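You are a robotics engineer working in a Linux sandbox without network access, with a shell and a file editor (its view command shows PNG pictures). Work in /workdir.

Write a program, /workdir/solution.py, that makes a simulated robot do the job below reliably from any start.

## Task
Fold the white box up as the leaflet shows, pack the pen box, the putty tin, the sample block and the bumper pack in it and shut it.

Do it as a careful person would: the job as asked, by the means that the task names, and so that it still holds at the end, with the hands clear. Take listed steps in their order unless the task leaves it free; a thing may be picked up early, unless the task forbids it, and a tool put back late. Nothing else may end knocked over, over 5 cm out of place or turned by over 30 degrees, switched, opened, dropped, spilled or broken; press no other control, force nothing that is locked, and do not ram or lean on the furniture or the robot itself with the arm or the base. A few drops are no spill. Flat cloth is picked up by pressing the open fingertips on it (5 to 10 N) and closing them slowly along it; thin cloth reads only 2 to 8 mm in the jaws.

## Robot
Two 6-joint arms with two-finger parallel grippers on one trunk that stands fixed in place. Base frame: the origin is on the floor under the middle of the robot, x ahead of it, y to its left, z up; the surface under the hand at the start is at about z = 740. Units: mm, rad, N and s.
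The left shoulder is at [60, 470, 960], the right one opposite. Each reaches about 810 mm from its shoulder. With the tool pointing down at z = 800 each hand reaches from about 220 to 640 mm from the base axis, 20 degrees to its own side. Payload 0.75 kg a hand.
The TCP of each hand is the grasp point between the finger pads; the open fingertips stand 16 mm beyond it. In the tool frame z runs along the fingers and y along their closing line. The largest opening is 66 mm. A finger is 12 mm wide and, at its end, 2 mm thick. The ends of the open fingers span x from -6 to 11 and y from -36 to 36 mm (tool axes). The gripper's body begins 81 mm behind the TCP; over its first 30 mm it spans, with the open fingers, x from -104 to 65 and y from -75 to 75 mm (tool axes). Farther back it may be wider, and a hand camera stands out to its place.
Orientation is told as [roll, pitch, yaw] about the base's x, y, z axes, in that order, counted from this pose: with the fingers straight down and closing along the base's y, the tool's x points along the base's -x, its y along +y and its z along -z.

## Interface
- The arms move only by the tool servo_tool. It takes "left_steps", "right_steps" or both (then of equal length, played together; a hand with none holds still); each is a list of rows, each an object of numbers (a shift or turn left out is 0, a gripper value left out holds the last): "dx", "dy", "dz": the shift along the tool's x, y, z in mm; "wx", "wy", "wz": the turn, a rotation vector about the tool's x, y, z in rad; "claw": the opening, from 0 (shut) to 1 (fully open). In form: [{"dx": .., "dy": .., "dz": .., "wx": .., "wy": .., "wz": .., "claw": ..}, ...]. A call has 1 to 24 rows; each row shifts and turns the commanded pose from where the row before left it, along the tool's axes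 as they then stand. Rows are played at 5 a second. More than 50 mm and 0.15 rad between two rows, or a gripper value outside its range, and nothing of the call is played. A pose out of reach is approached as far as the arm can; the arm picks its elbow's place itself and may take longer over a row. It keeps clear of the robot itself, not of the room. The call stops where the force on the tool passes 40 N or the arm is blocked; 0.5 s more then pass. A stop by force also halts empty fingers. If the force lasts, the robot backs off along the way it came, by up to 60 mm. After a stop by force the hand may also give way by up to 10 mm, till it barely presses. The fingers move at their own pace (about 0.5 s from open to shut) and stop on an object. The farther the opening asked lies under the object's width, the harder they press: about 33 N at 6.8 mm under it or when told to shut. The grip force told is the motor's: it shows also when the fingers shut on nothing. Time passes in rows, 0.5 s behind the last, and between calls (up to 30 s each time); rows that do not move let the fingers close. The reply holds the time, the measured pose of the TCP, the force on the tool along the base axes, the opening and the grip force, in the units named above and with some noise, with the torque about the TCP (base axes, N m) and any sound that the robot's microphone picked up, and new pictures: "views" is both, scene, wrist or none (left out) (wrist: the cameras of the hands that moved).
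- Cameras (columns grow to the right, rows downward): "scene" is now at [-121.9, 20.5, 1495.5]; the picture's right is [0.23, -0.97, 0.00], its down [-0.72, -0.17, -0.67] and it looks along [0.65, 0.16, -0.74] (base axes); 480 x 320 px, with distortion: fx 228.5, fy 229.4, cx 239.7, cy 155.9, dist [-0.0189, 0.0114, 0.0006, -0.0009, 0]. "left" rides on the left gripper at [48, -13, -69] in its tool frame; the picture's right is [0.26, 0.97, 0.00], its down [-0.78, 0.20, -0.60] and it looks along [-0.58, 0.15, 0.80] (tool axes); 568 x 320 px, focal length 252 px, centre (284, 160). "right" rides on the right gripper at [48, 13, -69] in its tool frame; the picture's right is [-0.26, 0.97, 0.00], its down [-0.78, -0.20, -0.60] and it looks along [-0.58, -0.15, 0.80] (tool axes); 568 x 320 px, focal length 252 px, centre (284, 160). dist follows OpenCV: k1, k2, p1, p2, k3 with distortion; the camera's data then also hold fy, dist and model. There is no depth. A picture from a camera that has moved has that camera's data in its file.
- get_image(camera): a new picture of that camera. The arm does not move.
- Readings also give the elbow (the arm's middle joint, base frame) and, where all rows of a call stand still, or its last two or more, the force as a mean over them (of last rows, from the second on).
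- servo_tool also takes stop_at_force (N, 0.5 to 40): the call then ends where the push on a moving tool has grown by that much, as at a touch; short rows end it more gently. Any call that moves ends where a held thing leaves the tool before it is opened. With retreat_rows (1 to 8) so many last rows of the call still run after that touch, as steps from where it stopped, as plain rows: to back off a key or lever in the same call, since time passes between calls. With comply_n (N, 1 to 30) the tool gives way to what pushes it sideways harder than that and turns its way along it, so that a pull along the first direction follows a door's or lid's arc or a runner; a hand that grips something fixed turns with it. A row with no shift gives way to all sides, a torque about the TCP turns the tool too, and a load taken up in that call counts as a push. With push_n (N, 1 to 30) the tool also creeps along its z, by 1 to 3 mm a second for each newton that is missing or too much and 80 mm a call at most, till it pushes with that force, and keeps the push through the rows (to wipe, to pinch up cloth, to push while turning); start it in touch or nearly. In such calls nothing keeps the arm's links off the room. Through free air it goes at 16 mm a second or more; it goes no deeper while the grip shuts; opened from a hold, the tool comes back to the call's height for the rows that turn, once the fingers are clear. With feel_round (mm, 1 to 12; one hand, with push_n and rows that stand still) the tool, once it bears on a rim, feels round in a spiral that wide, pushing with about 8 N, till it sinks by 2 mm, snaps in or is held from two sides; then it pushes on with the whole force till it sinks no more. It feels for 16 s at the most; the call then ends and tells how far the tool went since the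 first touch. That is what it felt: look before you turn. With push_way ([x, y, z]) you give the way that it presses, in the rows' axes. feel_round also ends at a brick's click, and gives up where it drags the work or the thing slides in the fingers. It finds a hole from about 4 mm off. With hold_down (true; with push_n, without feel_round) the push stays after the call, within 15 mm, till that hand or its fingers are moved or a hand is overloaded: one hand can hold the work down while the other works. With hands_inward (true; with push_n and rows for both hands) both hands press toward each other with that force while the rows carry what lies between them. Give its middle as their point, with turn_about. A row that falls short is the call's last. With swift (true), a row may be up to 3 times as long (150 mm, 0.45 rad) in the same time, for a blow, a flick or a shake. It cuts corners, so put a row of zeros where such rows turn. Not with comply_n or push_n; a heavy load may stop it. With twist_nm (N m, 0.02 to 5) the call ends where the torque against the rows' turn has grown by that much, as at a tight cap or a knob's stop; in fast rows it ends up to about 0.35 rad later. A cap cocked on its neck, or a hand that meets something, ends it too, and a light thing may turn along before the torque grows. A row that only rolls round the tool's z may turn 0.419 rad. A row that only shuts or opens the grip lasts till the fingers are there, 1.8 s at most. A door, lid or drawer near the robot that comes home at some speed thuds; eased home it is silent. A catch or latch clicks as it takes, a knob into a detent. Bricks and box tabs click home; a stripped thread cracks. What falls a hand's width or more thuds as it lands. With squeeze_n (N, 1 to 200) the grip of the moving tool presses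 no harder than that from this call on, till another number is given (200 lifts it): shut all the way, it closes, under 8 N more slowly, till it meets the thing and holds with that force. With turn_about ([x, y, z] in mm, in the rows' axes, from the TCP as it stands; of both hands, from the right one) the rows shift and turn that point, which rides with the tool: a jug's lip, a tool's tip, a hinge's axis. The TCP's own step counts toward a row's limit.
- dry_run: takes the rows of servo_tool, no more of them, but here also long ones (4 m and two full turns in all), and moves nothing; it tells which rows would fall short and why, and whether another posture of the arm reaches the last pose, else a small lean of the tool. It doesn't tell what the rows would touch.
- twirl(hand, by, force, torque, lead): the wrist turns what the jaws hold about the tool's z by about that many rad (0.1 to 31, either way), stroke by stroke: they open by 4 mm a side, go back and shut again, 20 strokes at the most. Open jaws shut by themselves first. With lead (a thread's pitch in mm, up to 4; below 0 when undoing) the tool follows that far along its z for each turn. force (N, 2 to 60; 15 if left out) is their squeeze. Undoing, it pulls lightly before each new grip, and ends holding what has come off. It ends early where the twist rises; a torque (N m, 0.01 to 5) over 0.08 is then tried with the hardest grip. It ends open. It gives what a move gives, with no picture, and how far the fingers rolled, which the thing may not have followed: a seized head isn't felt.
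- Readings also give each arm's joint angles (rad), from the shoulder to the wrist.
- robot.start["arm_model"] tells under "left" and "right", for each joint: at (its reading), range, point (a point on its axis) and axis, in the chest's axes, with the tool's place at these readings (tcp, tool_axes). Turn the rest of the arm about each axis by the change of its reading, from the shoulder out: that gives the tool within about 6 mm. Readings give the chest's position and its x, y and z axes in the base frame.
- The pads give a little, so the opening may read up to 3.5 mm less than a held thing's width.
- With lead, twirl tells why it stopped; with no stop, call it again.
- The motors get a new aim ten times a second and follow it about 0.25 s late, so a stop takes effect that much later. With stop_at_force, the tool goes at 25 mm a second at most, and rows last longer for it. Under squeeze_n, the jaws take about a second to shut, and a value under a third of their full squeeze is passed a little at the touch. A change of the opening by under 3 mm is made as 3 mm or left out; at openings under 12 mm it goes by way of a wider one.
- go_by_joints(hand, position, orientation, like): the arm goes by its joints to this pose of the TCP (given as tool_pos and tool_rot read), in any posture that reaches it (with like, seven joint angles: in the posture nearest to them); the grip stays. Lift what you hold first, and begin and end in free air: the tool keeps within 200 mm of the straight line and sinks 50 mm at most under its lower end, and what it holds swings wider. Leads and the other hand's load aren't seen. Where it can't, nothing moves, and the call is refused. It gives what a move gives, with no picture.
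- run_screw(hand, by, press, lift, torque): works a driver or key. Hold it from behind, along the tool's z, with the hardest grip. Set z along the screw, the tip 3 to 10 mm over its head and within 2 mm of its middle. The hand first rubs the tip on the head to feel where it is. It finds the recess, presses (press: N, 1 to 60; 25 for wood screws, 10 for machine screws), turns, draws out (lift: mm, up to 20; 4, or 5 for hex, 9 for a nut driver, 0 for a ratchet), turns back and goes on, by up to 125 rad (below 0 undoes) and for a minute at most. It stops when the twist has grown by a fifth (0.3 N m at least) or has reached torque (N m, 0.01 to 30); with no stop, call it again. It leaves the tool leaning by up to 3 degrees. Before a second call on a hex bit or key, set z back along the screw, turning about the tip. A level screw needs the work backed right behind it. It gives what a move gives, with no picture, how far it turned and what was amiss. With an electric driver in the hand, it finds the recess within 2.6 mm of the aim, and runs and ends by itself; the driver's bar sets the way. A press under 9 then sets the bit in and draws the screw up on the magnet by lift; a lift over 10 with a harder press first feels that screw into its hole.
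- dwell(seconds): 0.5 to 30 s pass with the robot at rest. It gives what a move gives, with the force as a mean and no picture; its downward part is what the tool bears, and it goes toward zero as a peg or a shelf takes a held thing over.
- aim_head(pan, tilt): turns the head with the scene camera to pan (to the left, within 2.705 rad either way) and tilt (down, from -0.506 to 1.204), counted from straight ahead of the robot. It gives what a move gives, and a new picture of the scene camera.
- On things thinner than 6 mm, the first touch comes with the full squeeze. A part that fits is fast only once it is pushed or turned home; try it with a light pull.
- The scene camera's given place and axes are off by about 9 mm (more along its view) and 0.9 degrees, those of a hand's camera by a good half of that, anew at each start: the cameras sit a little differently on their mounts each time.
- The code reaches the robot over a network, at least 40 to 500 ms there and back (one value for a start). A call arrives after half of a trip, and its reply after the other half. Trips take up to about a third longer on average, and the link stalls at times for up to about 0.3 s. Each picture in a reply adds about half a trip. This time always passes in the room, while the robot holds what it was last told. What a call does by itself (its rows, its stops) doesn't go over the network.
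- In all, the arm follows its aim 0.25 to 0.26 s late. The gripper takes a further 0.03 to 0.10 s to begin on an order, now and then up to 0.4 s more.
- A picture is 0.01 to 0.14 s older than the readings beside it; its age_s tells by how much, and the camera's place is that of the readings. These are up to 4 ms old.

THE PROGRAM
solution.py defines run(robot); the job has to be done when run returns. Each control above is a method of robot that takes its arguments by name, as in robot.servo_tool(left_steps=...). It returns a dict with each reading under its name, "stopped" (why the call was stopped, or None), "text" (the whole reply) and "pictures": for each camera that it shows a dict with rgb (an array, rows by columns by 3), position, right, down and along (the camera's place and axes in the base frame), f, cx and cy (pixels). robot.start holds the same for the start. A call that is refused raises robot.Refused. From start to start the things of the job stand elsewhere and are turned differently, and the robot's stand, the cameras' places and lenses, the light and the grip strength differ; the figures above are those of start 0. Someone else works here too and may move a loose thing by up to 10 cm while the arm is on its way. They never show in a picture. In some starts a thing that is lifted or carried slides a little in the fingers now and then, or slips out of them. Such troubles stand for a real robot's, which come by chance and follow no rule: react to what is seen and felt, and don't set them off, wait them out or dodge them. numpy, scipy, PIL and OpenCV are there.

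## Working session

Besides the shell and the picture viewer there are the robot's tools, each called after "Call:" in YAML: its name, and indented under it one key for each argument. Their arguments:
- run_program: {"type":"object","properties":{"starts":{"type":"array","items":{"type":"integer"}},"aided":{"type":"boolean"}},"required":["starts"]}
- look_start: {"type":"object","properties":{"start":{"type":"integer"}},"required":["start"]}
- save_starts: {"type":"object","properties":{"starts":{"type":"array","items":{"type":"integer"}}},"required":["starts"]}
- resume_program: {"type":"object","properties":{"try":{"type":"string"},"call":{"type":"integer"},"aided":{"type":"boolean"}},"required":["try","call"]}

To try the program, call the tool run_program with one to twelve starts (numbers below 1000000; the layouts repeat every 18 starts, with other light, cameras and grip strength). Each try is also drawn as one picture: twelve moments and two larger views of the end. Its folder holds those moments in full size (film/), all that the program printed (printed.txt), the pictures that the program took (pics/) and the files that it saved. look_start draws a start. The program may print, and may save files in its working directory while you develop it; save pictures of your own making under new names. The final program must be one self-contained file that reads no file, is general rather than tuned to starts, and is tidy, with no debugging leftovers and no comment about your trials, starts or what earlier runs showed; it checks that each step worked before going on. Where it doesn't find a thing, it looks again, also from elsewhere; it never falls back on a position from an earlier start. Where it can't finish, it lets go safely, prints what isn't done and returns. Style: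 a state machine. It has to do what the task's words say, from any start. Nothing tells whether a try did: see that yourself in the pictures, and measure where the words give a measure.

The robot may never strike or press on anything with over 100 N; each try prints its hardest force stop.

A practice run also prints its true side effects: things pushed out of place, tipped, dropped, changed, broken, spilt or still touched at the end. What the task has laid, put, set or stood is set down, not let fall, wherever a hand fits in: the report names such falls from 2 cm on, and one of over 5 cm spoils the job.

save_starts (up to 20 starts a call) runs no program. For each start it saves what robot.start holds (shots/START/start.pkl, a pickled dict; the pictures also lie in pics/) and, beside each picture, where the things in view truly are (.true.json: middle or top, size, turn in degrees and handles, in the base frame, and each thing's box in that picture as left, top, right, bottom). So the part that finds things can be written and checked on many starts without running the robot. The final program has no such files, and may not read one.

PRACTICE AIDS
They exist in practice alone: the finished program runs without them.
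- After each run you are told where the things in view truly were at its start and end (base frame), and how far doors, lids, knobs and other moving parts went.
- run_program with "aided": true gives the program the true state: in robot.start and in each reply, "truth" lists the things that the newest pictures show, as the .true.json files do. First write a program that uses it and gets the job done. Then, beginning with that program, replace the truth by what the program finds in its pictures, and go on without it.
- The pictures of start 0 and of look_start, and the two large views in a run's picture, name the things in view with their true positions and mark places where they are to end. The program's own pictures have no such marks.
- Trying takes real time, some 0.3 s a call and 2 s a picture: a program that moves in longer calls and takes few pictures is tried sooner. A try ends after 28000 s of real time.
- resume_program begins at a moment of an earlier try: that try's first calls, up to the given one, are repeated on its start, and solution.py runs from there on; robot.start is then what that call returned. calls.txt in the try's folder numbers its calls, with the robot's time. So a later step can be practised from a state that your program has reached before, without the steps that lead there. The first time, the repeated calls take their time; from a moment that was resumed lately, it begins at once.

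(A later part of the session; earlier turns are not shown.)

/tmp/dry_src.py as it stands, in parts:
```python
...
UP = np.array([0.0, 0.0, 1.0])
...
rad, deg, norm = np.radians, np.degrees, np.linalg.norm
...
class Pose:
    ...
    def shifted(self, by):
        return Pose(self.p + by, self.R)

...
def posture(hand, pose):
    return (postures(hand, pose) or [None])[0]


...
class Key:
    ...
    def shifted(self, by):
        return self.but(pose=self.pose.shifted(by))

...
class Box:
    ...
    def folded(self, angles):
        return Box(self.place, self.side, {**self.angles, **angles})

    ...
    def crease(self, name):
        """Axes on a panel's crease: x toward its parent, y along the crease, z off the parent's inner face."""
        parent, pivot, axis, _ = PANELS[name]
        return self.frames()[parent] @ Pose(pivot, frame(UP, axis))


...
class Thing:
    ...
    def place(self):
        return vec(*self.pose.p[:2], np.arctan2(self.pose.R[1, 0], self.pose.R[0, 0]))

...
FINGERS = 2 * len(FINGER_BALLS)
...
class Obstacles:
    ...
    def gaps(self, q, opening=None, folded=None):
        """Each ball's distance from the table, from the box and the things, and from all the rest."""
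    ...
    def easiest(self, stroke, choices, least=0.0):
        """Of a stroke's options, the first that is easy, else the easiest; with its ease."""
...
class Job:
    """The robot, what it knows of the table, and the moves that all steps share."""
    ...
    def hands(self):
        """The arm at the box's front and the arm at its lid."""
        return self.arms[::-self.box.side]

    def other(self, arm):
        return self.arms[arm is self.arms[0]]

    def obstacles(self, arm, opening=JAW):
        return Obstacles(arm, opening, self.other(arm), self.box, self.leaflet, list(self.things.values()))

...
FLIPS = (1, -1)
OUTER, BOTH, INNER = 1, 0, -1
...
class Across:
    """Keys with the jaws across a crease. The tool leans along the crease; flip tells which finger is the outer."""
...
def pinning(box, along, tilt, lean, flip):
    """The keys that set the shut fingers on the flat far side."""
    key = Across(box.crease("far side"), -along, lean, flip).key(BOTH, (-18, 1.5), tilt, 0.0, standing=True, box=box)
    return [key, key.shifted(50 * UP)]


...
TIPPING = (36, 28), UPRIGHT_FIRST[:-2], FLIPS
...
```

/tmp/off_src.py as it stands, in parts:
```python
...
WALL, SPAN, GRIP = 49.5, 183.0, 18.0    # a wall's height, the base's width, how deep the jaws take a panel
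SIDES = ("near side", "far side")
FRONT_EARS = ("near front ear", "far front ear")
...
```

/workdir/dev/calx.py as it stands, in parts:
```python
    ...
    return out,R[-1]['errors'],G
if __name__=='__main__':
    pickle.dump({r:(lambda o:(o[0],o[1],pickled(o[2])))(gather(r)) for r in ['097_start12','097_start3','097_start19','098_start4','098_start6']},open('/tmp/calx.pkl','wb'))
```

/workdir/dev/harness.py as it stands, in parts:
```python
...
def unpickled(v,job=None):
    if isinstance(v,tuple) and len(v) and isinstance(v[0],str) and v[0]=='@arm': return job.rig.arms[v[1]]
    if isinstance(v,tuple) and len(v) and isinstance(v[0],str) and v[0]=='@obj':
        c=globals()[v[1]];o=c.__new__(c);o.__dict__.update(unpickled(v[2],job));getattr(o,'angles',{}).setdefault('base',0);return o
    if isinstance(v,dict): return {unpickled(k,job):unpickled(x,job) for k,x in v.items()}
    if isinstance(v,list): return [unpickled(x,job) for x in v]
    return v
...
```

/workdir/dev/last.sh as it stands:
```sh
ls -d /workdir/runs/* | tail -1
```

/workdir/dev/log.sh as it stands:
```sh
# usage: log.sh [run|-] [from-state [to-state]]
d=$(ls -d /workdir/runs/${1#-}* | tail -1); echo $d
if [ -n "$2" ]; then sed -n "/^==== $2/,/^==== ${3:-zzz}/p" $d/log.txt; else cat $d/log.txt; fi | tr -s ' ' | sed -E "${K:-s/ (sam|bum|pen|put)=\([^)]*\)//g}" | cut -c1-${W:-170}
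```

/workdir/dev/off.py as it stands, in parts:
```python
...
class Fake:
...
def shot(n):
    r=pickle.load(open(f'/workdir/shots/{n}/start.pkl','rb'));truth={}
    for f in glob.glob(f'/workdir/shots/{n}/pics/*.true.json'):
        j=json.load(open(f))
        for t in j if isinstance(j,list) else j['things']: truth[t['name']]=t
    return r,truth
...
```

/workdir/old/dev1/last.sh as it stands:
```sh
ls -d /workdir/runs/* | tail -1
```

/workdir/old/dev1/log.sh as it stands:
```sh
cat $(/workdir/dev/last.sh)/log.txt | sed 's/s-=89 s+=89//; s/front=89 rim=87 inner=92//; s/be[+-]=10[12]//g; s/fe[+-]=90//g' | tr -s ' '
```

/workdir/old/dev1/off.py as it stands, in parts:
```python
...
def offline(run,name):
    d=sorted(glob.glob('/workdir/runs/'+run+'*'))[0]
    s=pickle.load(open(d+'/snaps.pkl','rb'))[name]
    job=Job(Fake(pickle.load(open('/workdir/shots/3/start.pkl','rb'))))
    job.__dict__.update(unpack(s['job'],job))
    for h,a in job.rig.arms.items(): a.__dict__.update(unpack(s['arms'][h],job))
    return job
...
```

```bash
cd /workdir; grep -H "^==== roll_front " runs/10[37]*/log.txt | cut -c6-150; bash dev/log.sh 107_start34 roll_front 'roll_front+' | sed -n '68,125p' | cut -c1-150
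```

```text
103_start25/log.txt:==== roll_front call 205 t 454 ns=66 fs=68 nfe=69 ffe=72 front=18 rim=59 B=(416,-14,y1,t0)
103_start31/log.txt:==== roll_front call 208 t 449 ns=67 fs=64 nfe=68 ffe=67 front=15 rim=63 inner=7 B=(417,-12,y0,t0)
103_start35/log.txt:==== roll_front call 205 t 484 ns=67 fs=69 nfe=69 ffe=71 front=16 rim=52 inner=9 B=(408,-12,y1,t0)
103_start37/log.txt:==== roll_front call 216 t 437 fs=69 ns=68 ffe=73 nfe=76 fw=5 front=18 rim=63 inner=2 B=(417,14,y180,t0)
103_start38/log.txt:==== roll_front call 220 t 476 ns=68 fs=60 nfe=77 ffe=67 front=16 rim=61 inner=2 B=(418,-12,y0,t0)
103_start39/log.txt:==== roll_front call 204 t 455 ns=68 fs=69 nfe=71 ffe=74 front=16 rim=61 B=(420,-14,y0,t0)
103_start40/log.txt:==== roll_front call 219 t 566 ns=66 fs=68 nfe=68 ffe=73 front=17 rim=64 B=(420,-12,y0,t0)
103_start41/log.txt:==== roll_front call 212 t 442 ns=65 fs=62 nfe=70 ffe=67 front=15 rim=62 inner=5 B=(419,-10,y0,t0)
103_start48/log.txt:==== roll_front call 224 t 454 ns=65 fs=62 nfe=69 ffe=69 front=16 rim=58 B=(409,-16,y0,t0)
107_start25/log.txt:==== roll_front call 210 t 454 ns=65 fs=67 nfe=70 ffe=74 front=17 rim=64 B=(417,-10,y0,t0)
107_start34/log.txt:==== roll_front call 229 t 475 ns=65 fs=67 nfe=70 ffe=72 front=17 rim=61 inner=4 B=(412,-10,y-1,t0)
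107_start37/log.txt:==== roll_front call 196 t 393 fs=68 ns=68 ffe=72 nfe=76 fw=5 front=17 rim=60 inner=2 B=(417,11,y179,t0)
107_start42/log.txt:==== roll_front call 254 t 516 ns=56 fs=63 nfe=77 ffe=68 front=16 rim=61 B=(418,-8,y0,t0)
107_start43/log.txt:==== roll_front call 239 t 500 ns=56 fs=62 nfe=78 ffe=69 front=15 rim=62 inner=6 B=(417,-9,y1,t0)
107_start44/log.txt:==== roll_front call 234 t 510 ns=67 fs=68 nfe=69 ffe=71 front=15 rim=62 inner=2 B=(405,-11,y0,t0)
107_start45/log.txt:==== roll_front call 192 t 421 ns=65 fs=61 nfe=69 ffe=67 front=17 rim=60 B=(405,-18,y-1,t0)
107_start46/log.txt:==== roll_front call 203 t 434 ns=69 fs=63 nfe=74 ffe=67 front=16 rim=63 inner=4 B=(417,-15,y0,t0)
107_start47/log.txt:==== roll_front call 204 t 411 ns=66 fs=64 nfe=67 ffe=67 front=17 rim=64 B=(417,-15,y0,t0)
107_start49/log.txt:==== roll_front call 204 t 431 ns=66 fs=62 nfe=69 ffe=67 front=18 rim=62 B=(413,-14,y0,t0)
107_start50/log.txt:==== roll_front call 236 t 461 ns=67 fs=61 nfe=68 ffe=69 front=16 rim=59 B=(418,-12,y0,t0)
107_start51/log.txt:==== roll_front call 188 t 393 ns=65 fs=66 nfe=70 ffe=70 front=15 rim=61 inner=2 B=(420,-14,y0,t0)
 292 R5 -30,-76,4 e-1,4,1 P0,0,-18 F0,4,20 o44 g8 [l F-4,4,6] inner=54 B=(411,-6,y0,t0)
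 293 R4 -30,-84,4 e0,6,2 P0,0,-18 F1,5,17 o26 g20 front=89 rim=96 inner=64 B=(411,-5,y-1,t0)
 294 L7 61,-49,67 e0,1,-1 F5,-3,-3 o0 g17 [r F1,5,20] rim=94 inner=66
 295 R1 -32,-88,4 e-3,4,2 P0,0,-10 F2,5,5 o24 g16 ns=89 fs=89 rim=90 inner=72 B=(410,-8,y0,t0)
 296 R1 -31,-91,4 e-2,2,2 P0,0,-10 F1,3,6 o19 g17 ns=88 fs=88 rim=78 inner=91 B=(409,-8,y0,t0)
 297 R1 -31,-91,4 e-2,3,2 P0,0,-10 F2,4,5 o17 g14 rim=75 inner=95
 298 R1 -31,-93,4 e-2,2,2 P0,0,-10 F0,1,7 o13 g20 front=90 rim=70 inner=104
 299 dwell [r F-1,0,8] inner=108
 300 R4 -27,-93,7 e2,1,5 F0,-1,-2 o33 g0 B=(410,-5,y0,t0)
 301 R7 -28,-95,62 e1,-1,0 F-1,0,-2 o33 g0 
==== lock_front call 302 t 582 ns=88 fs=88 nfe=90 ffe=90 front=90 rim=70 inner=108 B=(410,-5,y0,t0)
 303 L20 30,114,148 e1,0,0 F0,-1,-2 o66 g0 
 look s90 e-1.6,0.7,0.4 rim:79/70 inner:100/108
 307 L18 -110,486,242 e-1,0,-1 F3,0,1 o66 g0 
 best r lock_front.pinching [-10, 1] 1.0
 308 R22 -5,-97,76 e0,-1,-1 F-3,-3,0 o36 g0 
 309 R10 0,-93,66 e0,0,0 F-2,-3,1 o36 g0 
 310 R6 1,-94,22 e1,-1,1 F0,0,1 o36 g0 
 311 R4 0,-95,21 e0,-1,0 F0,1,6 o10 g12 inner=109 B=(410,-6,y0,t0)
 313 R2 1,-95,20 e1,-2,1 P0,0,-16 F1,1,17 o10 g14 
 314 R4 -8,-103,3 e-8,-9,-16 P0,0,-16 F1,1,6 o31 g0 
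 315 R7 1,-94,69 e1,-1,0 F0,1,-3 o30 g0 
 best r lock_front.pressing [0, 10, 1] 1.0
 316 R22 -4,-93,72 e1,3,3 F-2,-2,1 o0 g14 
 317 R22 0,-89,71 e0,0,0 F-2,-3,1 o0 g15 
 318 R2 1,-89,57 e1,0,1 F0,1,2 o0 g15 
 319 R4 0,-90,53 e0,-1,1 P0,0,-24 F1,2,25 o0 g15 inner=108
 320 R7 -1,-90,93 e-1,-1,1 F0,0,-2 o0 g14 B=(411,-6,y0,t0)
 best r lock_front.pressing [-40, 10, 1] 1.0
 321 R3 -42,-88,72 e-2,1,1 F3,4,0 o0 g14 
 322 R2 -42,-88,58 e-2,1,2 F0,1,2 o0 g14 
 323 R4 -43,-89,52 e-3,0,0 P0,0,-24 F0,1,25 o0 g15 
 324 R7 -42,-86,92 e-2,3,0 F-1,0,-2 o0 g14 
 best r lock_front.pressing [40, 10, 1] 1.0
 325 R4 40,-90,73 e0,-1,2 F-4,-3,1 o0 g15 
 326 R2 42,-89,57 e2,0,1 F1,1,2 o0 g15 
 327 R4 41,-90,53 e1,-1,1 P0,0,-24 F1,1,25 o0 g15 
 328 R7 41,-91,92 e1,-2,0 F-1,0,-3 o0 g14 
 329 L15 -40,111,144 e2,0,-2 F-2,3,0 o66 g0 
 look s95 e-1.7,1.2,0.4 rim:86/70 inner:93/108
!!!! lock_front 332 Trouble("the tabs haven't clicked home") ['lock_front:1849', 'require:35'] ns=88 fs=88 nfe=90 ffe=90 front=90 rim=70 inner=108 B=(
 333 L1 -39,113,143 e1,0,-1 F-3,2,0 o66 g0 
 334 R1 41,-88,95 e-1,0,0 F0,-1,-2 o0 g15 
 335 L15 -109,488,243 e-1,0,0 F1,0,1 o66 g0 
 337 R19 -107,-472,243 e-1,0,0 F3,0,1 o66 g0 
 340 R11 -58,-213,176 e0,0,-1 F-3,-1,1 o66 g0 
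 341 L10 -66,268,235 e-2,-2,-2 F-3,1,0 o66 g0 
 look s173 e-0.2,2.0,0.5 rim:54/70 inner:93/108
 look s163 e-0.1,1.8,0.5 front:58/90 rim:-2/70 inner:-2/108
 look s153 e0.3,2.0,0.5 rim:59/70 inner:88/108
 look s160 e0.2,2.3,0.5 rim:63/70 inner:84/108
 look s156 e0.4,4.5,0.5 front:85/90 inner:81/108
 look s173 e-0.1,2.1,0.6 rim:57/70 inner:90/108
 345 L10 -108,485,242 e0,-2,-1 F2,0,2 o66 g0 
 346 R11 -110,-474,243 e-2,-1,0 F3,1,0 o66 g0 
 best l roll_front.clamping [-36, 1] 1.0
 347 L20 -99,55,69 e-1,-1,0 F-1,2,1 o66 g0 
 348 L8 -100,55,10 e-1,-1,1 F-1,2,4 o66 g0 
```

```bash
cd /workdir; for s in 42 25 44 49 51 37; do bash dev/log.sh 107_start$s raise_near_side stand_sides | cut -c1-150 | awk '/P7,0,-8|P-7,0,-8/{f=1} f' | sed -n '2,14p'; echo; done
```

```text
 119 L10 -102,55,104 e1,-2,-1 F3,-3,-2 o66 g0 [r F1,-0,27] ns=1 fs=2 fbe=1 fw=1 B=(432,-48,y-11,t2)
 120 L10 -127,53,19 e-1,-2,3 F-1,0,3 o66 g0 [r F2,2,26] 
 121 L1 -128,56,14 e-2,0,-3 P0,0,-8 F1,1,9 o65 g0 
 122 L5 -107,54,16 e-6,-1,-1 F-5,3,1 o66 g1 ns=0 fs=1 B=(432,-48,y-11,t1)
 123 L20 -51,57,160 e-12,-3,-9 F-5,0,-8 o66 g1 ns=17 fs=37 fw=3 front=3 back=12 B=(450,-52,y-11,t37)
 124 L7 -70,56,150 e-7,-4,1 F-4,0,1 o3 g32 [r F4,4,23] ns=29 fw=4
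 125 L4 -70,56,150 e-7,-4,1 F-4,-1,1 o3 g33 ns=28
 126 dwell [r F3,2,25] ns=27
 127 R11 111,64,80 e-1,1,0 F0,0,-4 o0 g23 ns=16 fs=19 front=1 back=1 lid=1 B=(466,-54,y-11,t34)
 128 R21 -50,-455,242 e1,-3,-1 F3,2,0 o66 g0 B=(467,-54,y-11,t34)
 129 L22 -113,69,57 e0,-2,22 F-1,1,0 o0 g26 STOP stopped in row 18 (left hand): the held thing left the tool; the commanded pose is no ns=14 front=0 b
!!!! raise_near_side 129 Slipped('stopped in row 18 (left hand): the held thing left the tool; the commanded pose is now the measured one') ['raise_ne
 130 L1 -111,68,61 e2,-1,4 F-1,1,-3 o0 g25 

 115 R10 -106,5,110 e-1,1,4 F4,5,-2 o66 g0 ns=1 fs=2 B=(457,22,y4,t2)
 116 R13 -130,6,22 e0,2,1 F-1,-1,2 o66 g0 
 117 R1 -133,6,19 e-4,2,-2 P0,0,-8 F1,3,9 o65 g0 
 118 R5 -109,7,20 e-5,2,-3 F-5,-4,3 o66 g0 
 119 R20 -53,4,157 e-14,4,-12 F-4,-1,-9 o66 g0 [l F8,-4,25] ns=17 fs=36 front=3 back=11 B=(475,23,y4,t36)
 120 R7 -74,3,142 e-12,3,-7 F-6,-1,1 o4 g24 ns=24 front=2 B=(475,22,y4,t36)
 121 R4 -75,3,142 e-12,3,-7 F-3,-1,-1 o4 g24 
 122 dwell B=(475,23,y4,t36)
 123 L11 112,-4,81 e0,0,0 F-1,0,-2 o0 g17 ns=16 fs=18 front=1 back=1 B=(491,21,y4,t33)
 124 L20 -130,470,243 e1,0,0 F3,-1,0 o66 g0 ns=15 B=(492,22,y4,t33)
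 125 R22 -125,-25,39 e4,1,4 F-1,-2,2 o2 g24 ns=97 ffe=1 back=0 B=(421,-13,y2,t0)
 126 R9 -113,-25,33 e4,1,5 F-4,-3,4 o2 g24 ns=121 B=(417,-15,y1,t0)
 128 R16 -142,-21,37 e0,4,4 F1,2,2 o2 g23 ns=76 B=(418,-13,y0,t0)

 139 R10 -105,-1,110 e-2,1,2 F4,6,0 o66 g0 fs=4 front=1 back=1 B=(446,16,y7,t4)
 140 R10 -127,3,17 e-1,-2,1 F-3,-4,3 o66 g0 
 141 R1 -127,4,17 e-1,0,1 P0,0,-8 F0,-2,13 o65 g0 
 142 R5 -102,4,19 e-1,-1,-1 F-4,-4,1 o66 g0 
 143 R19 -45,2,162 e-7,2,-7 F-2,-1,-6 o66 g0 ns=7 fs=40 front=4 back=13 B=(467,18,y7,t40)
 144 R7 -69,3,143 e-6,3,-6 F2,6,0 o2 g33 ns=8 B=(467,19,y7,t40)
 145 R4 -68,3,143 e-5,3,-6 F4,6,0 o2 g33 
 146 dwell B=(467,18,y7,t40)
 147 L11 109,-8,83 e-1,-2,4 F2,-2,-1 o0 g26 ns=10 fs=21 front=1 back=4 B=(472,19,y7,t37)
 148 L21 -94,484,239 e1,2,-4 F2,0,0 o66 g0 back=3 B=(473,19,y7,t37)
 149 R22 -127,-12,38 e0,0,2 F-3,-3,2 o2 g33 ns=98 fs=20 back=0 B=(407,-14,y1,t1)
 150 R9 -114,-14,30 e1,0,2 F-6,-4,2 o2 g33 ns=122 B=(406,-15,y1,t0)
 151 dwell B=(406,-14,y0,t0)

 107 R10 -104,63,109 e0,1,0 F3,6,-1 o66 g0 fs=3 fbe=1 fw=1 B=(474,-2,y0,t3)
 108 R10 -126,65,19 e1,0,2 F0,-2,2 o66 g0 
 109 R1 -126,64,17 e0,0,-1 P0,0,-8 F1,1,11 o64 g0 
 110 R5 -107,64,19 e-5,-1,-1 F-3,-4,2 o66 g0 
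 111 R19 -55,65,153 e-16,5,-16 F-8,-4,-6 o66 g0 ns=16 fs=35 fw=10 back=4 lid=14 B=(491,-2,y1,t35)
 112 R7 -78,65,138 e-16,5,-11 F-5,0,0 o3 g24 ns=18 fs=36 fw=12 back=3 B=(492,-2,y1,t36)
 113 R4 -79,65,136 e-16,5,-13 F-1,3,0 o2 g24 ns=17
 114 dwell [l F7,-3,25] ns=16
 115 L10 113,57,82 e1,0,2 F0,0,-2 o0 g18 ns=15 fs=18 fw=2 back=2 lid=1 B=(506,-6,y1,t34)
 116 L20 -175,485,242 e-1,-2,-1 F2,-1,0 o66 g0 ns=14 front=1 back=1 B=(507,-6,y1,t34)
 117 R22 -139,52,37 e2,1,2 F-3,-4,2 o2 g24 ns=98 back=0 lid=0 B=(420,-18,y0,t0)
 118 R9 -126,51,32 e4,0,4 F-5,-5,4 o2 g24 ns=121 B=(419,-18,y0,t0)
 120 R16 -156,53,36 e-1,2,4 F2,4,-1 o2 g24 ns=75 B=(418,-16,y-1,t0)

 94 R10 -105,5,109 e-1,2,1 F5,3,-1 o66 g0 fs=3 B=(477,25,y24,t3)
 95 R10 -126,4,18 e0,-1,1 F-8,-5,10 o66 g0 
 96 R1 -126,5,17 e0,0,1 P0,0,-8 F-2,-1,15 o65 g0 
 97 R5 -104,7,19 e-3,2,-2 F-5,-3,2 o66 g0 
 98 R19 -43,3,164 e-4,3,-4 F-7,-4,-1 o66 g0 [l F3,-2,24] ns=4 fs=41 front=3 back=14 B=(498,34,y24,t42)
 99 R7 -64,3,144 e-1,3,-5 F7,5,1 o2 g33 ns=6 back=13
 100 R4 -64,3,145 e-2,3,-4 F9,4,0 o2 g33 back=12
 102 L10 108,-5,77 e-1,-1,-2 F0,0,-3 o0 g26 ns=8 fs=23 front=1 back=3 B=(502,35,y24,t39)
 103 L20 23,490,242 e-1,1,0 F2,-1,0 o66 g0 fs=22 B=(502,36,y24,t39)
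 104 R22 -143,23,38 e1,1,1 F-4,-2,2 o2 g33 ns=94 fs=20 ffe=1 back=-1 B=(424,-13,y1,t2)
 105 R10 -133,18,29 e0,1,1 F-7,-3,2 o2 g33 ns=121 back=0 B=(424,-16,y0,t1)
 107 R16 -156,28,33 e-1,0,0 F4,3,0 o2 g34 ns=75 B=(421,-17,y0,t1)
 108 R4 -156,28,33 e-1,0,0 F2,2,-2 o30 g0 ns=71 B=(421,-17,y0,t0)

 98 R10 -106,26,105 e-3,-1,0 F3,-3,-1 o66 g0 [l F4,-3,24] fs=3 fbe=1 fw=1 B=(420,47,y-162,t3)
 99 R10 -126,25,17 e0,0,0 F0,1,2 o66 g0 
 100 R1 -127,25,15 e-1,0,-1 P0,0,-8 F3,-1,8 o65 g0 [l F6,-5,22] 
 101 R5 -105,23,16 e-4,-2,-2 F-4,4,1 o66 g0 
 102 R20 -46,25,164 e-7,-5,-5 F-3,-1,-3 o66 g0 fs=41 ns=5 front=2 back=13 B=(441,55,y-162,t41)
 103 R7 -64,27,147 e-1,-3,-2 F4,-4,-1 o2 g28 fs=42 ns=6 fw=5 back=14 B=(442,55,y-162,t42)
 104 R4 -64,27,147 e-1,-3,-2 F5,-5,0 o2 g28 back=13
 105 dwell [l F4,-2,23] 
 106 L10 109,35,79 e-1,0,0 F1,1,-2 o0 g20 fs=23 ns=8 front=1 back=4 B=(446,56,y-162,t39)
 107 L20 10,-454,244 e-1,0,1 F3,1,1 o66 g0 fs=22 lid=2
 108 R22 -98,28,39 e0,-3,2 F-5,3,2 o2 g28 fs=21 ns=94 back=0 B=(421,21,y-178,t2)
 109 R10 -86,32,30 e0,-2,2 F-6,4,2 o2 g28 ns=121 B=(420,19,y-179,t1)
 111 R16 -110,25,34 e0,-2,2 F4,-3,0 o2 g28 ns=75 lid=0 B=(421,16,y-180,t1)
```

```bash
cd /workdir; cat src/50*; for d in runs/10[37]*; do echo $(basename $d) $(grep -m1 "pinning" $d/log.txt) $(grep -m1 "tipping" $d/log.txt) $(sed -n '/^==== raise_near/,$p' $d/log.txt | grep -m1 -E "t(3[3-9]|4[0-9])\)" | sed -E 's/ (sam|bum|pen|put)=\([^)]*\)//g'); done
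```

```text
# ---------------------------------------------------------------- keeping clear

HAND_BALLS = np.array([(0, y, -93, 21) for y in (-58, -30, 0, 30, 58)] + [
    (0, 0, -130, 34), (0, 0, -170, 34), (0, 0, -200, 40), (-83, 0, -114, 31), (-48, 0, -120, 20), (52, 0, -74, 20)],
    float)
FINGER_BALLS = np.array([(3.8, 1, 11, 4), (3, 4, 2, 6.5), (2, 7, -10, 11), (1, 11, -28, 16), (0, 12, -55, 20)])
FINGERS = 2 * len(FINGER_BALLS)
FINGER_BACK = np.array([(3.8 - 3 * up + across * (5 + 11 * up), 0.7 + 17.5 * up, 15.9 - 41 * up)
                        for up in np.linspace(0, 1.2, 9) for across in (-1, 0, 1)])
DECK_FRONT, DECK_TOP = 165.0, 840.0


def arm_balls(arm, q, opening):
    """Balls that cover an arm and its load, fingers first: their middles and radii."""
    elbow, wrist, tool = links(arm.name, q)
    finger = FINGER_BALLS + (0, opening / 2, 0, 0)
    balls = np.vstack([finger, finger * (1, -1, 1, 1), HAND_BALLS] + ([arm.load.balls()] if arm.load else []))
    return np.vstack([tool(balls[:, :3]), np.linspace(wrist, elbow, 7)[1:]]), np.r_[balls[:, 3], [38.0] * 6]


class Obstacles:
    """What an arm must keep off: table, deck, leaflet, the other arm, the box and the things."""

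    def __init__(self, arm, opening, other, box, leaflet, things):
        self.arm, self.opening, self.leaflet, self.things = arm, opening, leaflet, things
        self.other = arm_balls(other, other.q, other.jaws)
        self.frames = box.frames() if box else {}

    def gaps(self, q, opening=None, folded=None):
        """Each ball's distance from the table, from the box and the things, and from all the rest."""
        middles, radii = arm_balls(self.arm, q, self.opening if opening is None else opening)
        rest = (norm(middles[:, None] - self.other[0], axis=2) - self.other[1]).min(1)
        rest = np.minimum(rest, np.maximum(middles[:, 0] - DECK_FRONT, middles[:, 2] - DECK_TOP))
        if self.leaflet:
            local = self.leaflet.back(middles)
            beside = np.maximum(abs(local[:, 1]) - 210, local[:, 2] - 320)
            rest = np.minimum(rest, np.maximum(0.15 * local[:, 2] - local[:, 0], beside))
        work = card_distance(folded.frames() if folded else self.frames, middles)
        for thing in self.things:
            work = np.minimum(work, thing.distance(middles))
        return middles[:, 2] - TABLE - radii, work - radii, rest - radii

    def room(self, q):
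        table, work, rest = self.gaps(q)
        return min(table.min() - 20, work.min(), rest.min())

    def ease(self, keys, least=0.0):
        """How well the arm can pass through these keys: 1 with room to spare, under 0 not at all."""
        worst, before = 1.0 if keys else -9.0, None
        for key in keys:
            q = posture(self.arm.name, key.pose)
            if not in_range(q) or (before is not None and abs(q - before).max() > 1.5):
                return -9.0
            table, work, rest = self.gaps(q, key.opening, key.box)
            worst = min(worst, (q[2] - 0.4) / 0.35, (q[4] - 0.12) / 0.25, (2.97 - abs(q[5])) / 0.3,
                        (JOINT_HIGH - q).min() / 0.1, rest.min() / 25,
                        table[FINGERS:].min() / 20, (work[FINGERS:].min() + 3) / 15)
            before = q
            if worst < least:
                break
        return worst

    def easiest(self, stroke, choices, least=0.0):
        """Of a stroke's options, the first that is easy, else the easiest; with its ease."""
        best = (least, None)
        for option in itertools.product(*choices):
            ease = self.ease(stroke(*option), best[0])
            if ease > best[0] + 0.02:
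                best = (ease, option)
            if ease >= 1:
                break
        return best

    def route(self, goal, start=None):
        """A clear joint path to a posture: direct if it can be, else by way of one or two others."""
        arm = self.arm
        start = arm.q if start is None else start
        ends = [(forward(arm.name, q).p, self.room(q)) for q in (start, goal)]

        def leg(a, b):
            path = arm.swing(b, a)
            for q in np.linspace(a, b, 2 * len(path) + 1)[1:]:
                place = forward(arm.name, q).p
                if self.room(q) < min([18.0] + [room - 1 + 0.15 * norm(place - p) for p, room in ends]):
                    return None
            return path

        direct = leg(start, goal)
        if direct:
            return direct
        chance = np.random.default_rng(0)
        outs, ins = [], []
        for attempt in range(300):
            scatter = min(1.0, attempt / 60)
            part = (0, 1, 0.5)[attempt % 3] if attempt < 18 else chance.uniform()
            via = (start + part * (goal - start) + scatter * chance.normal(size=6) * (0.3, 0.2, 0.3, 0.4, 0.3, 0.4)
                   - vec(0, 0.08 + 0.07 * (attempt // 3 % 6), 0, 0, 0, 0))
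            if not in_range(via):
                continue
            out, into = leg(start, via), leg(via, goal)
            if out and into:
                return out + into
            for other, rest in (ins if out else outs if into else [])[-4:]:
                link = leg(via, other) if out else leg(other, via)
                if link:
                    return out + link + rest if out else rest + link + into
            if out or into:
                (outs if out else ins).append((via, out or into))
        raise Trouble(f"no clear way for the {arm.name} arm")


def survey_postures(arm, box, obstacles):
    """Postures from which the hand's camera sees the flat blank so that its pictures tell the arm's errors."""
    chance = np.random.default_rng(1)
    points, along = box.pose()(EDGE_POINT[EDGE_FREE > 9]), EDGE_ALONG[EDGE_FREE > 9] @ box.pose().R.T
    mount, known, chosen = camera_mount(arm.name), np.eye(14), []

    def camera(q, errors):
        return forward(arm.name, q + arm.offsets(q, errors)) @ mount @ nudge(errors[8:])

    def information(q):
        eye = camera(q, np.zeros(14))
        local = eye.back(points)
        u, v = (local[:, :2] / np.maximum(local[:, 2:], 1)).T
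        seen = (abs(u) < 1.0) & (abs(v) < 0.55) & ((v < -0.25) | (abs(u) < 0.25))
        if seen.sum() < 50:
            return np.zeros((14, 14))
        normals = unit(np.cross(local[seen], along[seen] @ eye.R))
        J = np.hstack([normals, np.cross(local[seen], normals)]) * 250 / norm(local[seen], axis=1)[:, None]
        steps = [eye.inverse() @ camera(q, errors) for errors in np.diag(ARM_ERRORS)]
        K = np.array([np.r_[step.p, step.R[2, 1], step.R[0, 2], step.R[1, 0]] for step in steps]).T
        doubt = np.linalg.inv(0.3 * J.T @ J + 1e-6 * np.eye(6)) + np.diag([0.3] * 3 + [4e-6] * 3)
        return K.T @ np.linalg.solve(doubt, K)

    for roll in (0, 52, 97, 137, 23, -52, -97, -137):
        candidates = []
        for _ in range(1500):
            place = box.pose()(chance.uniform((-170, -260, 65), (140, 380, 170)))
            R = leaning(arm.name, place, *chance.uniform((-17, -34, roll - 17), (46, 34, roll + 17)))
            q = posture(arm.name, Pose(place, R))
            if (in_range(q) and q[4] > 0.35 and abs(q[3]) < 1.3 and q[2] > 0.5 and place[0] > DECK_FRONT + 110
                    and obstacles.room(q) > 30):
                candidates.append((q, information(q)))
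                if len(candidates) == 50:
                    break
        if candidates:
            q, gained = max(candidates, key=lambda c: np.linalg.slogdet(known + c[1])[1])
            known = known + gained
            chosen.append(q)
    return chosen


def viewpoint(arm, spot, obstacles, distance, avoid=()):
    """The nearest posture from which the hand's camera looks down on a spot, past the other arm."""
    mount, ray, found = camera_mount(arm.name), unit(vec(0, -0.17, 1)), []
    middles, radii = obstacles.other
    for out, sideways, roll in itertools.product((-20, -8, 4, 16), (-20, 0, 20), range(-135, 136, 45)):
        R = leaning(arm.name, spot, out, sideways, roll)
        way = R @ mount.R @ ray
        q = posture(arm.name, Pose(spot - distance * way - R @ mount.p, R))
        if way[2] < -0.7 and in_range(q) and q[2] > 0.5 and q[4] > 0.3:
            nearest = spot - way * np.clip((spot - middles) @ way, 0, distance)[:, None]
            sight = (norm(middles - nearest, axis=1) - radii).min()
            alike = sum(max(0.0, 1.5 - norm(q - other)) for other in avoid)
            found.append((norm((q - arm.q) * (2, 2, 1, 0.5, 0.5, 0.4)) + max(0.0, 70 - sight) / 25 + 3 * alike, q))
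    for _, q in sorted(found, key=lambda pair: pair[0]):
        if obstacles.room(q) > 25:
            return q
    if distance > 380:
        raise Trouble(f"the {arm.name} hand has no place to look from")
    return viewpoint(arm, spot, obstacles, distance + 50, avoid)
103_start25 best l pinning [-10, 28, -1] 1.0 best r tipping [36, 10, 1] 1.0 114 R20 -47,2,164 e-8,2,-5 F-3,1,-4 o66 g0 ns=6 fs=40 front=3 back=13 B=(478,23,y4,t40)
103_start31 best l pinning [-10, 36, 1] 1.0 best r tipping [28, 28, 1] 0.69 116 R19 -55,65,156 e-16,5,-13 F-3,1,-7 o66 g0 ns=14 fs=36 fw=6 back=8 lid=9 B=(490,1,y-1,t36)
103_start34 best l pinning [0, 28, 1] 1.0 best r tipping [36, 0, 1] 0.45
103_start35 best l pinning [0, 28, 1] 1.0 best r tipping [36, 0, 1] 0.99 114 R20 -42,-27,164 e-3,3,-4 F-8,-3,-1 o66 g0 ns=4 fs=42 front=4 back=14 B=(473,42,y23,t42)
103_start37 best l pinning [0, -28, 1] 1.0 best r tipping [28, -10, -1] 0.64 124 R20 -47,25,164 e-8,-5,-5 F-3,-1,-4 o66 g0 [l F3,-2,26] fs=40 ns=5 fw=4 front=2 back=13 B=(441,54,y-162,t40)
103_start38 best l pinning [-10, 36, 1] 1.0 best r tipping [36, 0, 1] 1.0 129 R20 -46,-58,159 e-7,2,-10 F-8,-3,-4 o66 g0 ns=11 fs=39 ffe=1 front=4 back=12 B=(478,34,y22,t39)
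103_start39 best l pinning [-10, 36, 1] 1.0 best r tipping [36, 10, 1] 0.96 111 R20 -48,4,165 e-9,4,-4 F-3,0,-4 o66 g1 ns=11 fs=39 front=3 back=12 B=(486,13,y4,t39)
103_start40 best l pinning [0, 28, 1] 1.0 best r tipping [36, 10, 1] 0.96 124 R20 -43,3,166 e-5,3,-3 F-5,-3,0 o66 g0 ns=4 fs=41 front=3 back=14 B=(472,40,y18,t42)
103_start41 best l pinning [0, 28, 1] 1.0 best r tipping [28, 10, 1] 0.53 121 R20 -43,2,165 e-5,2,-4 F-1,0,-5 o66 g0 [l F5,-4,24] ns=4 fs=42 front=3 back=14 B=(454,28,y19,t42)
103_start42
103_start45 best l pinning [-10, 36, -1] 0.99 best r tipping [28, 0, 1] 0.98 101 R20 -49,-57,158 e-10,3,-11 F-6,-2,-10 o66 g0 [l F8,-7,26] ns=16 fs=37 ffe=1 front=4 back=12 B=(445,8,y10,t37)
103_start48 best l pinning [0, 36, 1] 1.0 best r tipping [28, 0, 1] 0.89 133 R20 -44,-59,166 e-5,1,-3 F-2,0,-2 o66 g0 [l F-1,1,26] ns=4 fs=42 front=4 back=13 B=(437,29,y17,t42)
107_start25 best l pinning [-10, 43, 1] 0.94 best r tipping [36, 20, 1] 0.97 119 R20 -53,4,157 e-14,4,-12 F-4,-1,-9 o66 g0 [l F8,-4,25] ns=17 fs=36 front=3 back=11 B=(475,23,y4,t36)
107_start34 best l pinning [0, 28, 1] 1.0 best r tipping [28, 0, 1] 0.88 134 R20 -42,-28,166 e-3,2,-3 F-6,-2,0 o66 g0 ns=4 fs=42 front=4 back=14 B=(463,40,y32,t42)
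107_start37 best l pinning [0, -28, 1] 1.0 best r tipping [28, -10, -1] 0.64 102 R20 -46,25,164 e-7,-5,-5 F-3,-1,-3 o66 g0 fs=41 ns=5 front=2 back=13 B=(441,55,y-162,t41)
107_start42 best r pinning [-10, -36, 1] 1.0 best l tipping [28, -10, -1] 1.0 123 L20 -51,57,160 e-12,-3,-9 F-5,0,-8 o66 g1 ns=17 fs=37 fw=3 front=3 back=12 B=(450,-52,y-11,t37)
107_start43 best l pinning [-10, 43, 1] 0.9 best r tipping [36, 20, 1] 0.94 109 R20 -54,4,157 e-15,4,-12 F-5,-1,-9 o66 g0 [l F8,-3,26] ns=17 fs=36 front=3 back=11 B=(478,23,y5,t36)
107_start44 best l pinning [-10, 28, -1] 1.0 best r tipping [28, 10, 1] 1.0 143 R19 -45,2,162 e-7,2,-7 F-2,-1,-6 o66 g0 ns=7 fs=40 front=4 back=13 B=(467,18,y7,t40)
107_start45 best l pinning [-10, 36, 1] 1.0 best r tipping [28, 10, 1] 0.97 100 R20 -47,-27,160 e-8,3,-9 F-3,-1,-5 o66 g0 ns=8 fs=39 front=4 back=13 B=(450,10,y9,t39)
107_start46 best l pinning [0, 36, 1] 1.0 best r tipping [36, 10, 1] 0.7 112 R20 -42,2,164 e-4,2,-5 F-6,-2,-1 o66 g0 ns=4 fs=41 front=3 back=14 B=(497,32,y19,t42)
107_start47 best l pinning [0, 36, 1] 1.0 best r tipping [28, 0, 1] 0.99 114 R20 -42,-58,166 e-3,2,-3 F-3,-2,-3 o66 g0 [l F2,-2,26] ns=4 fs=42 front=4 back=13 B=(463,39,y27,t42)
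107_start49 best l pinning [-10, 43, 1] 0.64 best r tipping [28, 28, 1] 0.48 111 R19 -55,65,153 e-16,5,-16 F-8,-4,-6 o66 g0 ns=16 fs=35 fw=10 back=4 lid=14 B=(491,-2,y1,t35)
107_start50 best l pinning [-10, 43, 1] 0.88 best r tipping [28, 10, 1] 0.92 141 R20 -49,-26,159 e-10,4,-10 F-7,-2,-8 o66 g0 [l F11,-5,24] ns=20 fs=37 front=3 back=12 B=(490,30,y15,t37)
107_start51 best l pinning [0, 28, 1] 1.0 best r tipping [28, 10, 1] 0.66 98 R19 -43,3,164 e-4,3,-4 F-7,-4,-1 o66 g0 [l F3,-2,24] ns=4 fs=41 front=3 back=14 B=(498,34,y24,t42)
```

```bash
cd /workdir; cat dev/off.py; cat dev/dry.py | head -60
```

```text
# offline helpers: exec(open('/workdir/dev/off.py').read())
import os,sys,glob,pickle,json,time
os.chdir('/tmp')
_s=''.join(open(f).read() for f in sorted(glob.glob('/workdir/src/*.py')));open('/tmp/off_src.py','w').write(_s)
exec(compile(_s,'/tmp/off_src.py','exec'))
_h=open('/workdir/dev/harness.py').read();exec(_h[_h.index('def pickled'):_h.index('def mark')]);exec(_h[_h.index('SHORT='):_h.index('class DEV')])
np.set_printoptions(precision=1,suppress=True,linewidth=200,legacy='1.25')
class Fake:
    def __init__(s,r): s.start=r
def shot(n):
    r=pickle.load(open(f'/workdir/shots/{n}/start.pkl','rb'));truth={}
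    for f in glob.glob(f'/workdir/shots/{n}/pics/*.true.json'):
        j=json.load(open(f))
        for t in j if isinstance(j,list) else j['things']: truth[t['name']]=t
    return r,truth
def records(run): return pickle.load(open(glob.glob(f'/workdir/runs/{run}*')[0]+'/views.pkl','rb'))
def as_view(d):
    rig=Rig(Fake(d['reply']))
    for h,a in rig.arms.items(): a.errors=d['errors'][h];a.q=a.joints()
    arm=rig.arms.get(d['arm'])
    if arm: arm.push=d.get('push',SLACK)
    v=View({**d['cam'],'rgb':cv2.imdecode(d['png'],1)[...,::-1].copy()},arm,d['head'],list(rig.arms.values()));v.d=d;return v
def sheet(ims,cols,name='a'):
    h=max(i.shape[0] for i in ims);w=max(i.shape[1] for i in ims);ims=[np.pad(np.uint8(i),((0,h-i.shape[0]),(0,w-i.shape[1]),(0,0))) for i in ims]
    ims+=[ims[0]*0]*(-len(ims)%cols)
    cv2.imwrite(f'/workdir/pics/{name}.png',np.vstack([np.hstack(ims[i:i+cols]) for i in range(0,len(ims),cols)])[...,::-1])
def label(im,t): im=np.ascontiguousarray(np.uint8(im));cv2.putText(im,str(t),(3,14),0,.45,(255,0,0),1);return im
# kinematic dry run of the whole program: dry.py layout [x y]
import os,sys,glob,pickle,json
os.chdir('/tmp')
src=''.join(open(f).read() for f in sorted(glob.glob('/workdir/src/*.py')));open('/tmp/dry_src.py','w').write(src)
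exec(compile(src,'/tmp/dry_src.py','exec'))
np.set_printoptions(precision=1,suppress=True,linewidth=200,legacy='1.25')
class Fake:
    Refused=KeyError
    def __init__(s,r): s.start=r
n=int(sys.argv[1]);T=[0,0];truth={}
for f in glob.glob(f'/workdir/shots/{n}/pics/*.true.json'):
    j=json.load(open(f))
    for t in j if isinstance(j,list) else j['things']: truth[t['name']]=t
def call(self,control,**kw):
    r=dict(self.reply);r['stopped']=None;r['text']='heard: click, click';T[1]+=1
    T[0]+=kw.get('seconds',0.8)+0.2*max([len(v) for k,v in kw.items() if k.endswith('_steps')]+[0]);r['time']=T[0]
    for h,a in self.arms.items():
        for row in kw.get(h+'_steps',[]):
            if norm([row[k] for k in('dx','dy','dz')])>50 or norm([row[k] for k in('wx','wy','wz')])>.15: import traceback;print('ROW TOO LONG',kw[h+'_steps'].index(row),[f'{f.name}:{f.lineno}' for f in traceback.extract_stack()[1:-1]])
        r[h+'_joint angles']=np.insert(a.q,2,0);r[h+'_ft_force']=-a.push;r[h+'_opening']=a.jaws
    self.reply=r;return r
Rig.call=call
def why(job,arm,keys):
    o=job.obstacles(arm)
    for k in keys:
        q=posture(arm.name,k.pose)
        if q is None: print('  far');continue
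        t,b,r=o.gaps(q,k.opening,k.box)
        if o.ease([k])<.6: print('    ',k.pose.p.round(),deg(q).round(),in_range(q),'table %.0f box %.0f(%d) rest %.0f(%d)'%(t[FINGERS:].min(),b[FINGERS:].min(),b[FINGERS:].argmin(),r.min(),r.argmin()-FINGERS))
_b=Job.best
def b2(self,arm,stroke,*c):
    try: o=_b(self,arm,stroke,*c)
    except Trouble:
        for o in list(itertools.product(*c))[:2]: print(o);why(self,arm,stroke(*o))
        raise
    e=self.obstacles(arm).ease(stroke(*o))
    if e<.9 or V: print('  ',arm.name[0],getattr(stroke,'func',stroke).__qualname__.replace('.<locals>',''),o,round(e,2))
    if e<.4 and V: why(self,arm,stroke(*o))
    return o
Job.best=b2;V=os.environ.get('V')
cover=lambda *a:0;Job.view=lambda s,a=None:None;track=lambda v,b,c,*a,**k:(99,b);find_thing=lambda v,n,last,*a:last
def require(c,m,*a,**k):
    if not c and "room" in m: raise Trouble(m)
Job.find_blank=Job.find_things=lambda s,*a:None;Job.still_there=lambda *a:True
def _la(self,arm,name): self.rest(self.other(arm));self.travel(arm,viewpoint(arm,self.things[name].pose.p,self.obstacles(arm),220));return self.things[name]
Job.look_at=_la
job=Job(Fake(pickle.load(open(f'/workdir/shots/{n}/start.pkl','rb'))))
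for a in job.arms: a.q=a.drive=posture(a.name,REST[a.name]);a.told=REST[a.name]
b=truth['white box'];side=1 if abs(b['yaw'])<90 else -1;job.box=Box((*b['centre'][:2],wrap(rad(b['yaw'])+(side<0)*np.pi)),side)
job.things={k:Thing(k,Pose(truth[k]['centre'],rot_z(rad(truth[k]['yaw'])))) for k in SIZES}
X,Y=map(float,sys.argv[2:4]) if len(sys.argv)>3 else (420,-20)
job.leaflet=Pose(({9:632,12:620,16:640}.get(n,655),0,TABLE));job.station=vec(X,Y*side,0);job.rig.call('x');state=clear_table
print('shift',first_place(job.box)-job.box.place)
import time;t0=time.time()
while state:
    if V: print(state.__name__,round(T[0]),T[1],round(time.time()-t0))
    state=state(job)
print('done',T,time.time()-t0)
```

```bash
cd /workdir; cat > /tmp/pin.py <<'E'
exec(open('/workdir/dev/off.py').read())
import re
def job_at(d,state):
    s=pickle.load(open(d+'/snaps.pkl','rb')).get(state)
    if not s: return None
    job=Job(Fake(shot(0)[0]));job.__dict__.update(unpickled(s['job'],job))
    for h,a in job.rig.arms.items(): a.__dict__.update(unpickled(s['arms'][h],job))
    return job
if __name__=='__main__' and len(sys.argv)>1:
  for d in sorted(glob.glob('/workdir/runs/10[37]*')):
    job=job_at(d,'raise_near_side')
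    if not job: continue
    log=open(d+'/log.txt').read();m=re.search(r'best (.) pinning (\[.*\]) \S+\n.*?[LR]\d+ \S+?,(\S+?),',log[log.index('==== raise_near'):],re.S)
    pin=job.rig.arms['left' if m[1]=='l' else 'right'];o=eval(m[2])
    al=re.search(r'[LR]\d+ 1\d\d,(-?\d+),\d+ e\S+ P0,0,-20',log[log.index('==== raise_near'):]);along=round(int(al[1])/30)*30
    t=re.search(r'ns=(\d+).*t(3[3-9]|4\d)\)',log[log.index('==== raise_near'):])
    k=pinning(job.box,along,*o)[0];q=posture(pin.name,k.pose)
    w=job.obstacles(pin).gaps(q,0,job.box.folded({'base':42,'far side':42,'back':13}))[1][FINGERS:]
    print(d[-11:],job.box.place[:2].round(),round(deg(job.box.place[2])),'leaf',job.leaflet.p[:2].round(),pin.name[0],along,o,t and t.groups(),'gap %.0f (%d)'%(w.min(),w.argmin()))
E
OMP_NUM_THREADS=1 python3 /tmp/pin.py x
```

```text
Traceback (most recent call last):
  File "/tmp/pin.py", line 14, in <module>
    pin=job.rig.arms['left' if m[1]=='l' else 'right'];o=eval(m[2])
                                                         ~~~~^^^^^^
  File "<string>", line 1
    [-10, 28, -1] 1.0
                  ^^^
SyntaxError: invalid syntax
```

```bash
cd /workdir; sed -i 's/pinning (\\\[\.\*\\\])/pinning (\\[.*?\\])/' /tmp/pin.py; OMP_NUM_THREADS=1 python3 /tmp/pin.py x
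```

```text
103_start25 [454.  19.] 4 leaf [648.  36.] l 0 [-10, 28, -1] ('6', '40') gap 8 (4)
103_start31 [472.   0.] -2 leaf [676. -27.] l 60 [-10, 36, 1] ('14', '36') gap 1 (0)
103_start34 [412.  30.] 32 leaf [655. 152.] l -30 [0, 28, 1] None gap 28 (0)
103_start35 [450.  30.] 22 leaf [663.  54.] l -30 [0, 28, 1] ('4', '42') gap 28 (0)
103_start37 [419.  42.] 17 leaf [687. -82.] l 30 [0, -28, 1] ('5', '40') gap 25 (4)
103_start38 [459.  30.] 21 leaf [723.  51.] l -60 [-10, 36, 1] ('11', '39') gap 6 (0)
103_start39 [459.  10.] 3 leaf [745. 110.] l 0 [-10, 36, 1] ('11', '39') gap 6 (0)
103_start40 [446.  30.] 18 leaf [676. -87.] l 0 [0, 28, 1] ('4', '42') gap 28 (0)
103_start41 [428.  17.] 18 leaf [745. -52.] l 0 [0, 28, 1] ('4', '42') gap 28 (0)
103_start45 [426.   7.] 10 leaf [ 645. -115.] l -60 [-10, 36, -1] ('16', '37') gap 3 (4)
103_start48 [410.  23.] 16 leaf [612. 130.] l -60 [0, 36, 1] ('4', '42') gap 23 (0)
107_start25 [456.  19.] 3 leaf [649.  27.] l 0 [-10, 43, 1] ('17', '36') gap 1 (0)
107_start34 [437.  24.] 32 leaf [656. 152.] l -30 [0, 28, 1] ('4', '42') gap 28 (0)
107_start37 [419.  43.] 17 leaf [689. -89.] l 30 [0, -28, 1] ('5', '41') gap 25 (4)
107_start42 [432. -46.] -11 leaf [ 775. -100.] r 60 [-10, -36, 1] ('17', '37') gap 3 (0)
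107_start43 [458.  18.] 4 leaf [650.  33.] l 0 [-10, 43, 1] ('17', '36') gap 1 (0)
107_start44 [444.  11.] 6 leaf [ 656. -168.] l 0 [-10, 28, -1] ('7', '40') gap 8 (4)
107_start45 [428.   7.] 9 leaf [ 644. -114.] l -30 [-10, 36, 1] ('8', '39') gap 6 (0)
107_start46 [474.  24.] 19 leaf [ 773. -120.] l 0 [0, 36, 1] ('4', '42') gap 23 (0)
107_start47 [441.  27.] 26 leaf [691. -43.] l -60 [0, 36, 1] ('4', '42') gap 23 (0)
107_start49 [477.  -3.] 0 leaf [678. -22.] l 60 [-10, 43, 1] ('16', '35') gap -6 (0)
107_start50 [473.  24.] 15 leaf [ 705. -147.] l -30 [-10, 43, 1] ('20', '37') gap 1 (0)
107_start51 [471.  23.] 24 leaf [685.  14.] l 0 [0, 28, 1] ('4', '42') gap 28 (0)
```

```bash
cd /workdir; cat > /tmp/pin2.py <<'E'
import sys;sys.argv=sys.argv[:1]
exec(open('/tmp/pin.py').read())
def pin2(box,along,tilt,lean,flip,out=18):
    key = Across(box.crease("far side"), -along, lean, flip).key(BOTH, (-out, 1.5), tilt, 0.0, standing=True, box=box.folded({'base':42,'far side':42}))
    return [key, key.shifted(50 * UP)]
for d in sorted(glob.glob('/workdir/runs/10[7]*')):
    job=job_at(d,'raise_near_side')
    if not job: continue
    res=[]
    for pin,along in itertools.product(job.hands(),(0,30,-30,60,-60)):
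        e,o=job.obstacles(pin).easiest(functools.partial(pin2,job.box,along),((0,-4,-8,-12),(28,-28,20,-20,36,-36,10,-10,43,-43),FLIPS))
        if o:
            e2,o2=job.obstacles(job.other(pin)).easiest(functools.partial(tipping,job.box,job.station,along),TIPPING)
            k=pin2(job.box,along,*o);q=posture(pin.name,k[0].pose);g=job.obstacles(pin).gaps(q,0,k[0].box)
            res.append((round(min(e,e2),2),round(e,2),round(e2,2),pin.name[0],along,o,'q2 %.2f box %.0f rest %.0f'%(q[2],g[1][FINGERS:].min(),g[2].min())))
    print(d[-11:],job.box.place[:2].round(),round(deg(job.box.place[2])),*sorted(res,key=lambda r:-r[0])[:2])
E
OMP_NUM_THREADS=1 python3 /tmp/pin2.py
```

```text
107_start25 [456.  19.] 3 (0.99, 0.99, 1.0, 'l', 30, (-4, 36, 1), 'q2 0.89 box 17 rest 25') (0.65, 0.65, 0.98, 'l', 0, (-8, 36, -1), 'q2 0.83 box 7 rest 30')
107_start34 [437.  24.] 32 (0.88, 1.0, 0.88, 'l', -30, (0, 28, 1), 'q2 1.06 box 28 rest 71') (0.66, 1.0, 0.66, 'l', -60, (0, 36, 1), 'q2 1.02 box 23 rest 60')
107_start37 [419.  43.] 17 (0.75, 1.0, 0.75, 'l', 60, (0, -36, 1), 'q2 1.01 box 19 rest 61') (0.7, 1.0, 0.7, 'l', 30, (0, -28, 1), 'q2 1.05 box 25 rest 63')
107_start42 [432. -46.] -11 (0.95, 0.95, 0.98, 'r', 60, (-4, -43, -1), 'q2 0.96 box 11 rest 144') (0.7, 0.99, 0.7, 'r', 30, (0, -28, 1), 'q2 0.84 box 25 rest 146')
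107_start43 [458.  18.] 4 (1.0, 1.0, 1.0, 'l', 30, (-8, 28, 1), 'q2 0.84 box 14 rest 33') (0.59, 0.59, 0.94, 'l', 0, (-8, 36, -1), 'q2 0.82 box 7 rest 30')
107_start44 [444.  11.] 6 (0.95, 0.95, 1.0, 'l', 0, (-4, 43, 1), 'q2 0.95 box 11 rest 127') (0.87, 1.0, 0.87, 'l', 30, (0, 36, 1), 'q2 0.94 box 23 rest 132')
107_start45 [428.   7.] 9 (0.85, 0.85, 0.93, 'l', -30, (-8, 36, 1), 'q2 0.89 box 10 rest 26') (0.74, 1.0, 0.74, 'l', 0, (-8, 28, 1), 'q2 0.93 box 14 rest 28')
107_start46 [474.  24.] 19 (0.7, 1.0, 0.7, 'l', 0, (0, 36, 1), 'q2 0.94 box 23 rest 152') (0.69, 0.88, 0.69, 'l', -30, (-4, 43, 1), 'q2 0.92 box 11 rest 142')
107_start47 [441.  27.] 26 (1.0, 1.0, 1.0, 'l', -60, (0, 36, 1), 'q2 0.90 box 23 rest 48') (0.55, 1.0, 0.55, 'l', 0, (0, 28, 1), 'q2 1.15 box 28 rest 57')
107_start49 [477.  -3.] 0 (0.51, 0.51, 0.51, 'l', 60, (-12, 28, 1), 'q2 0.74 box 6 rest 57') (0.05, 0.05, 1.0, 'l', 30, (-12, 43, 1), 'q2 0.76 box -2 rest 52')
107_start50 [473.  24.] 15 (0.7, 1.0, 0.7, 'l', 0, (-4, 36, 1), 'q2 0.91 box 17 rest 94') (0.52, 0.52, 0.93, 'l', -30, (-8, 43, 1), 'q2 0.89 box 5 rest 93')
107_start51 [471.  23.] 24 (0.68, 1.0, 0.68, 'l', 0, (0, 28, 1), 'q2 0.88 box 28 rest 36') (0.52, 0.52, 1.0, 'l', -60, (-8, 43, 1), 'q2 0.85 box 5 rest 41')
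```

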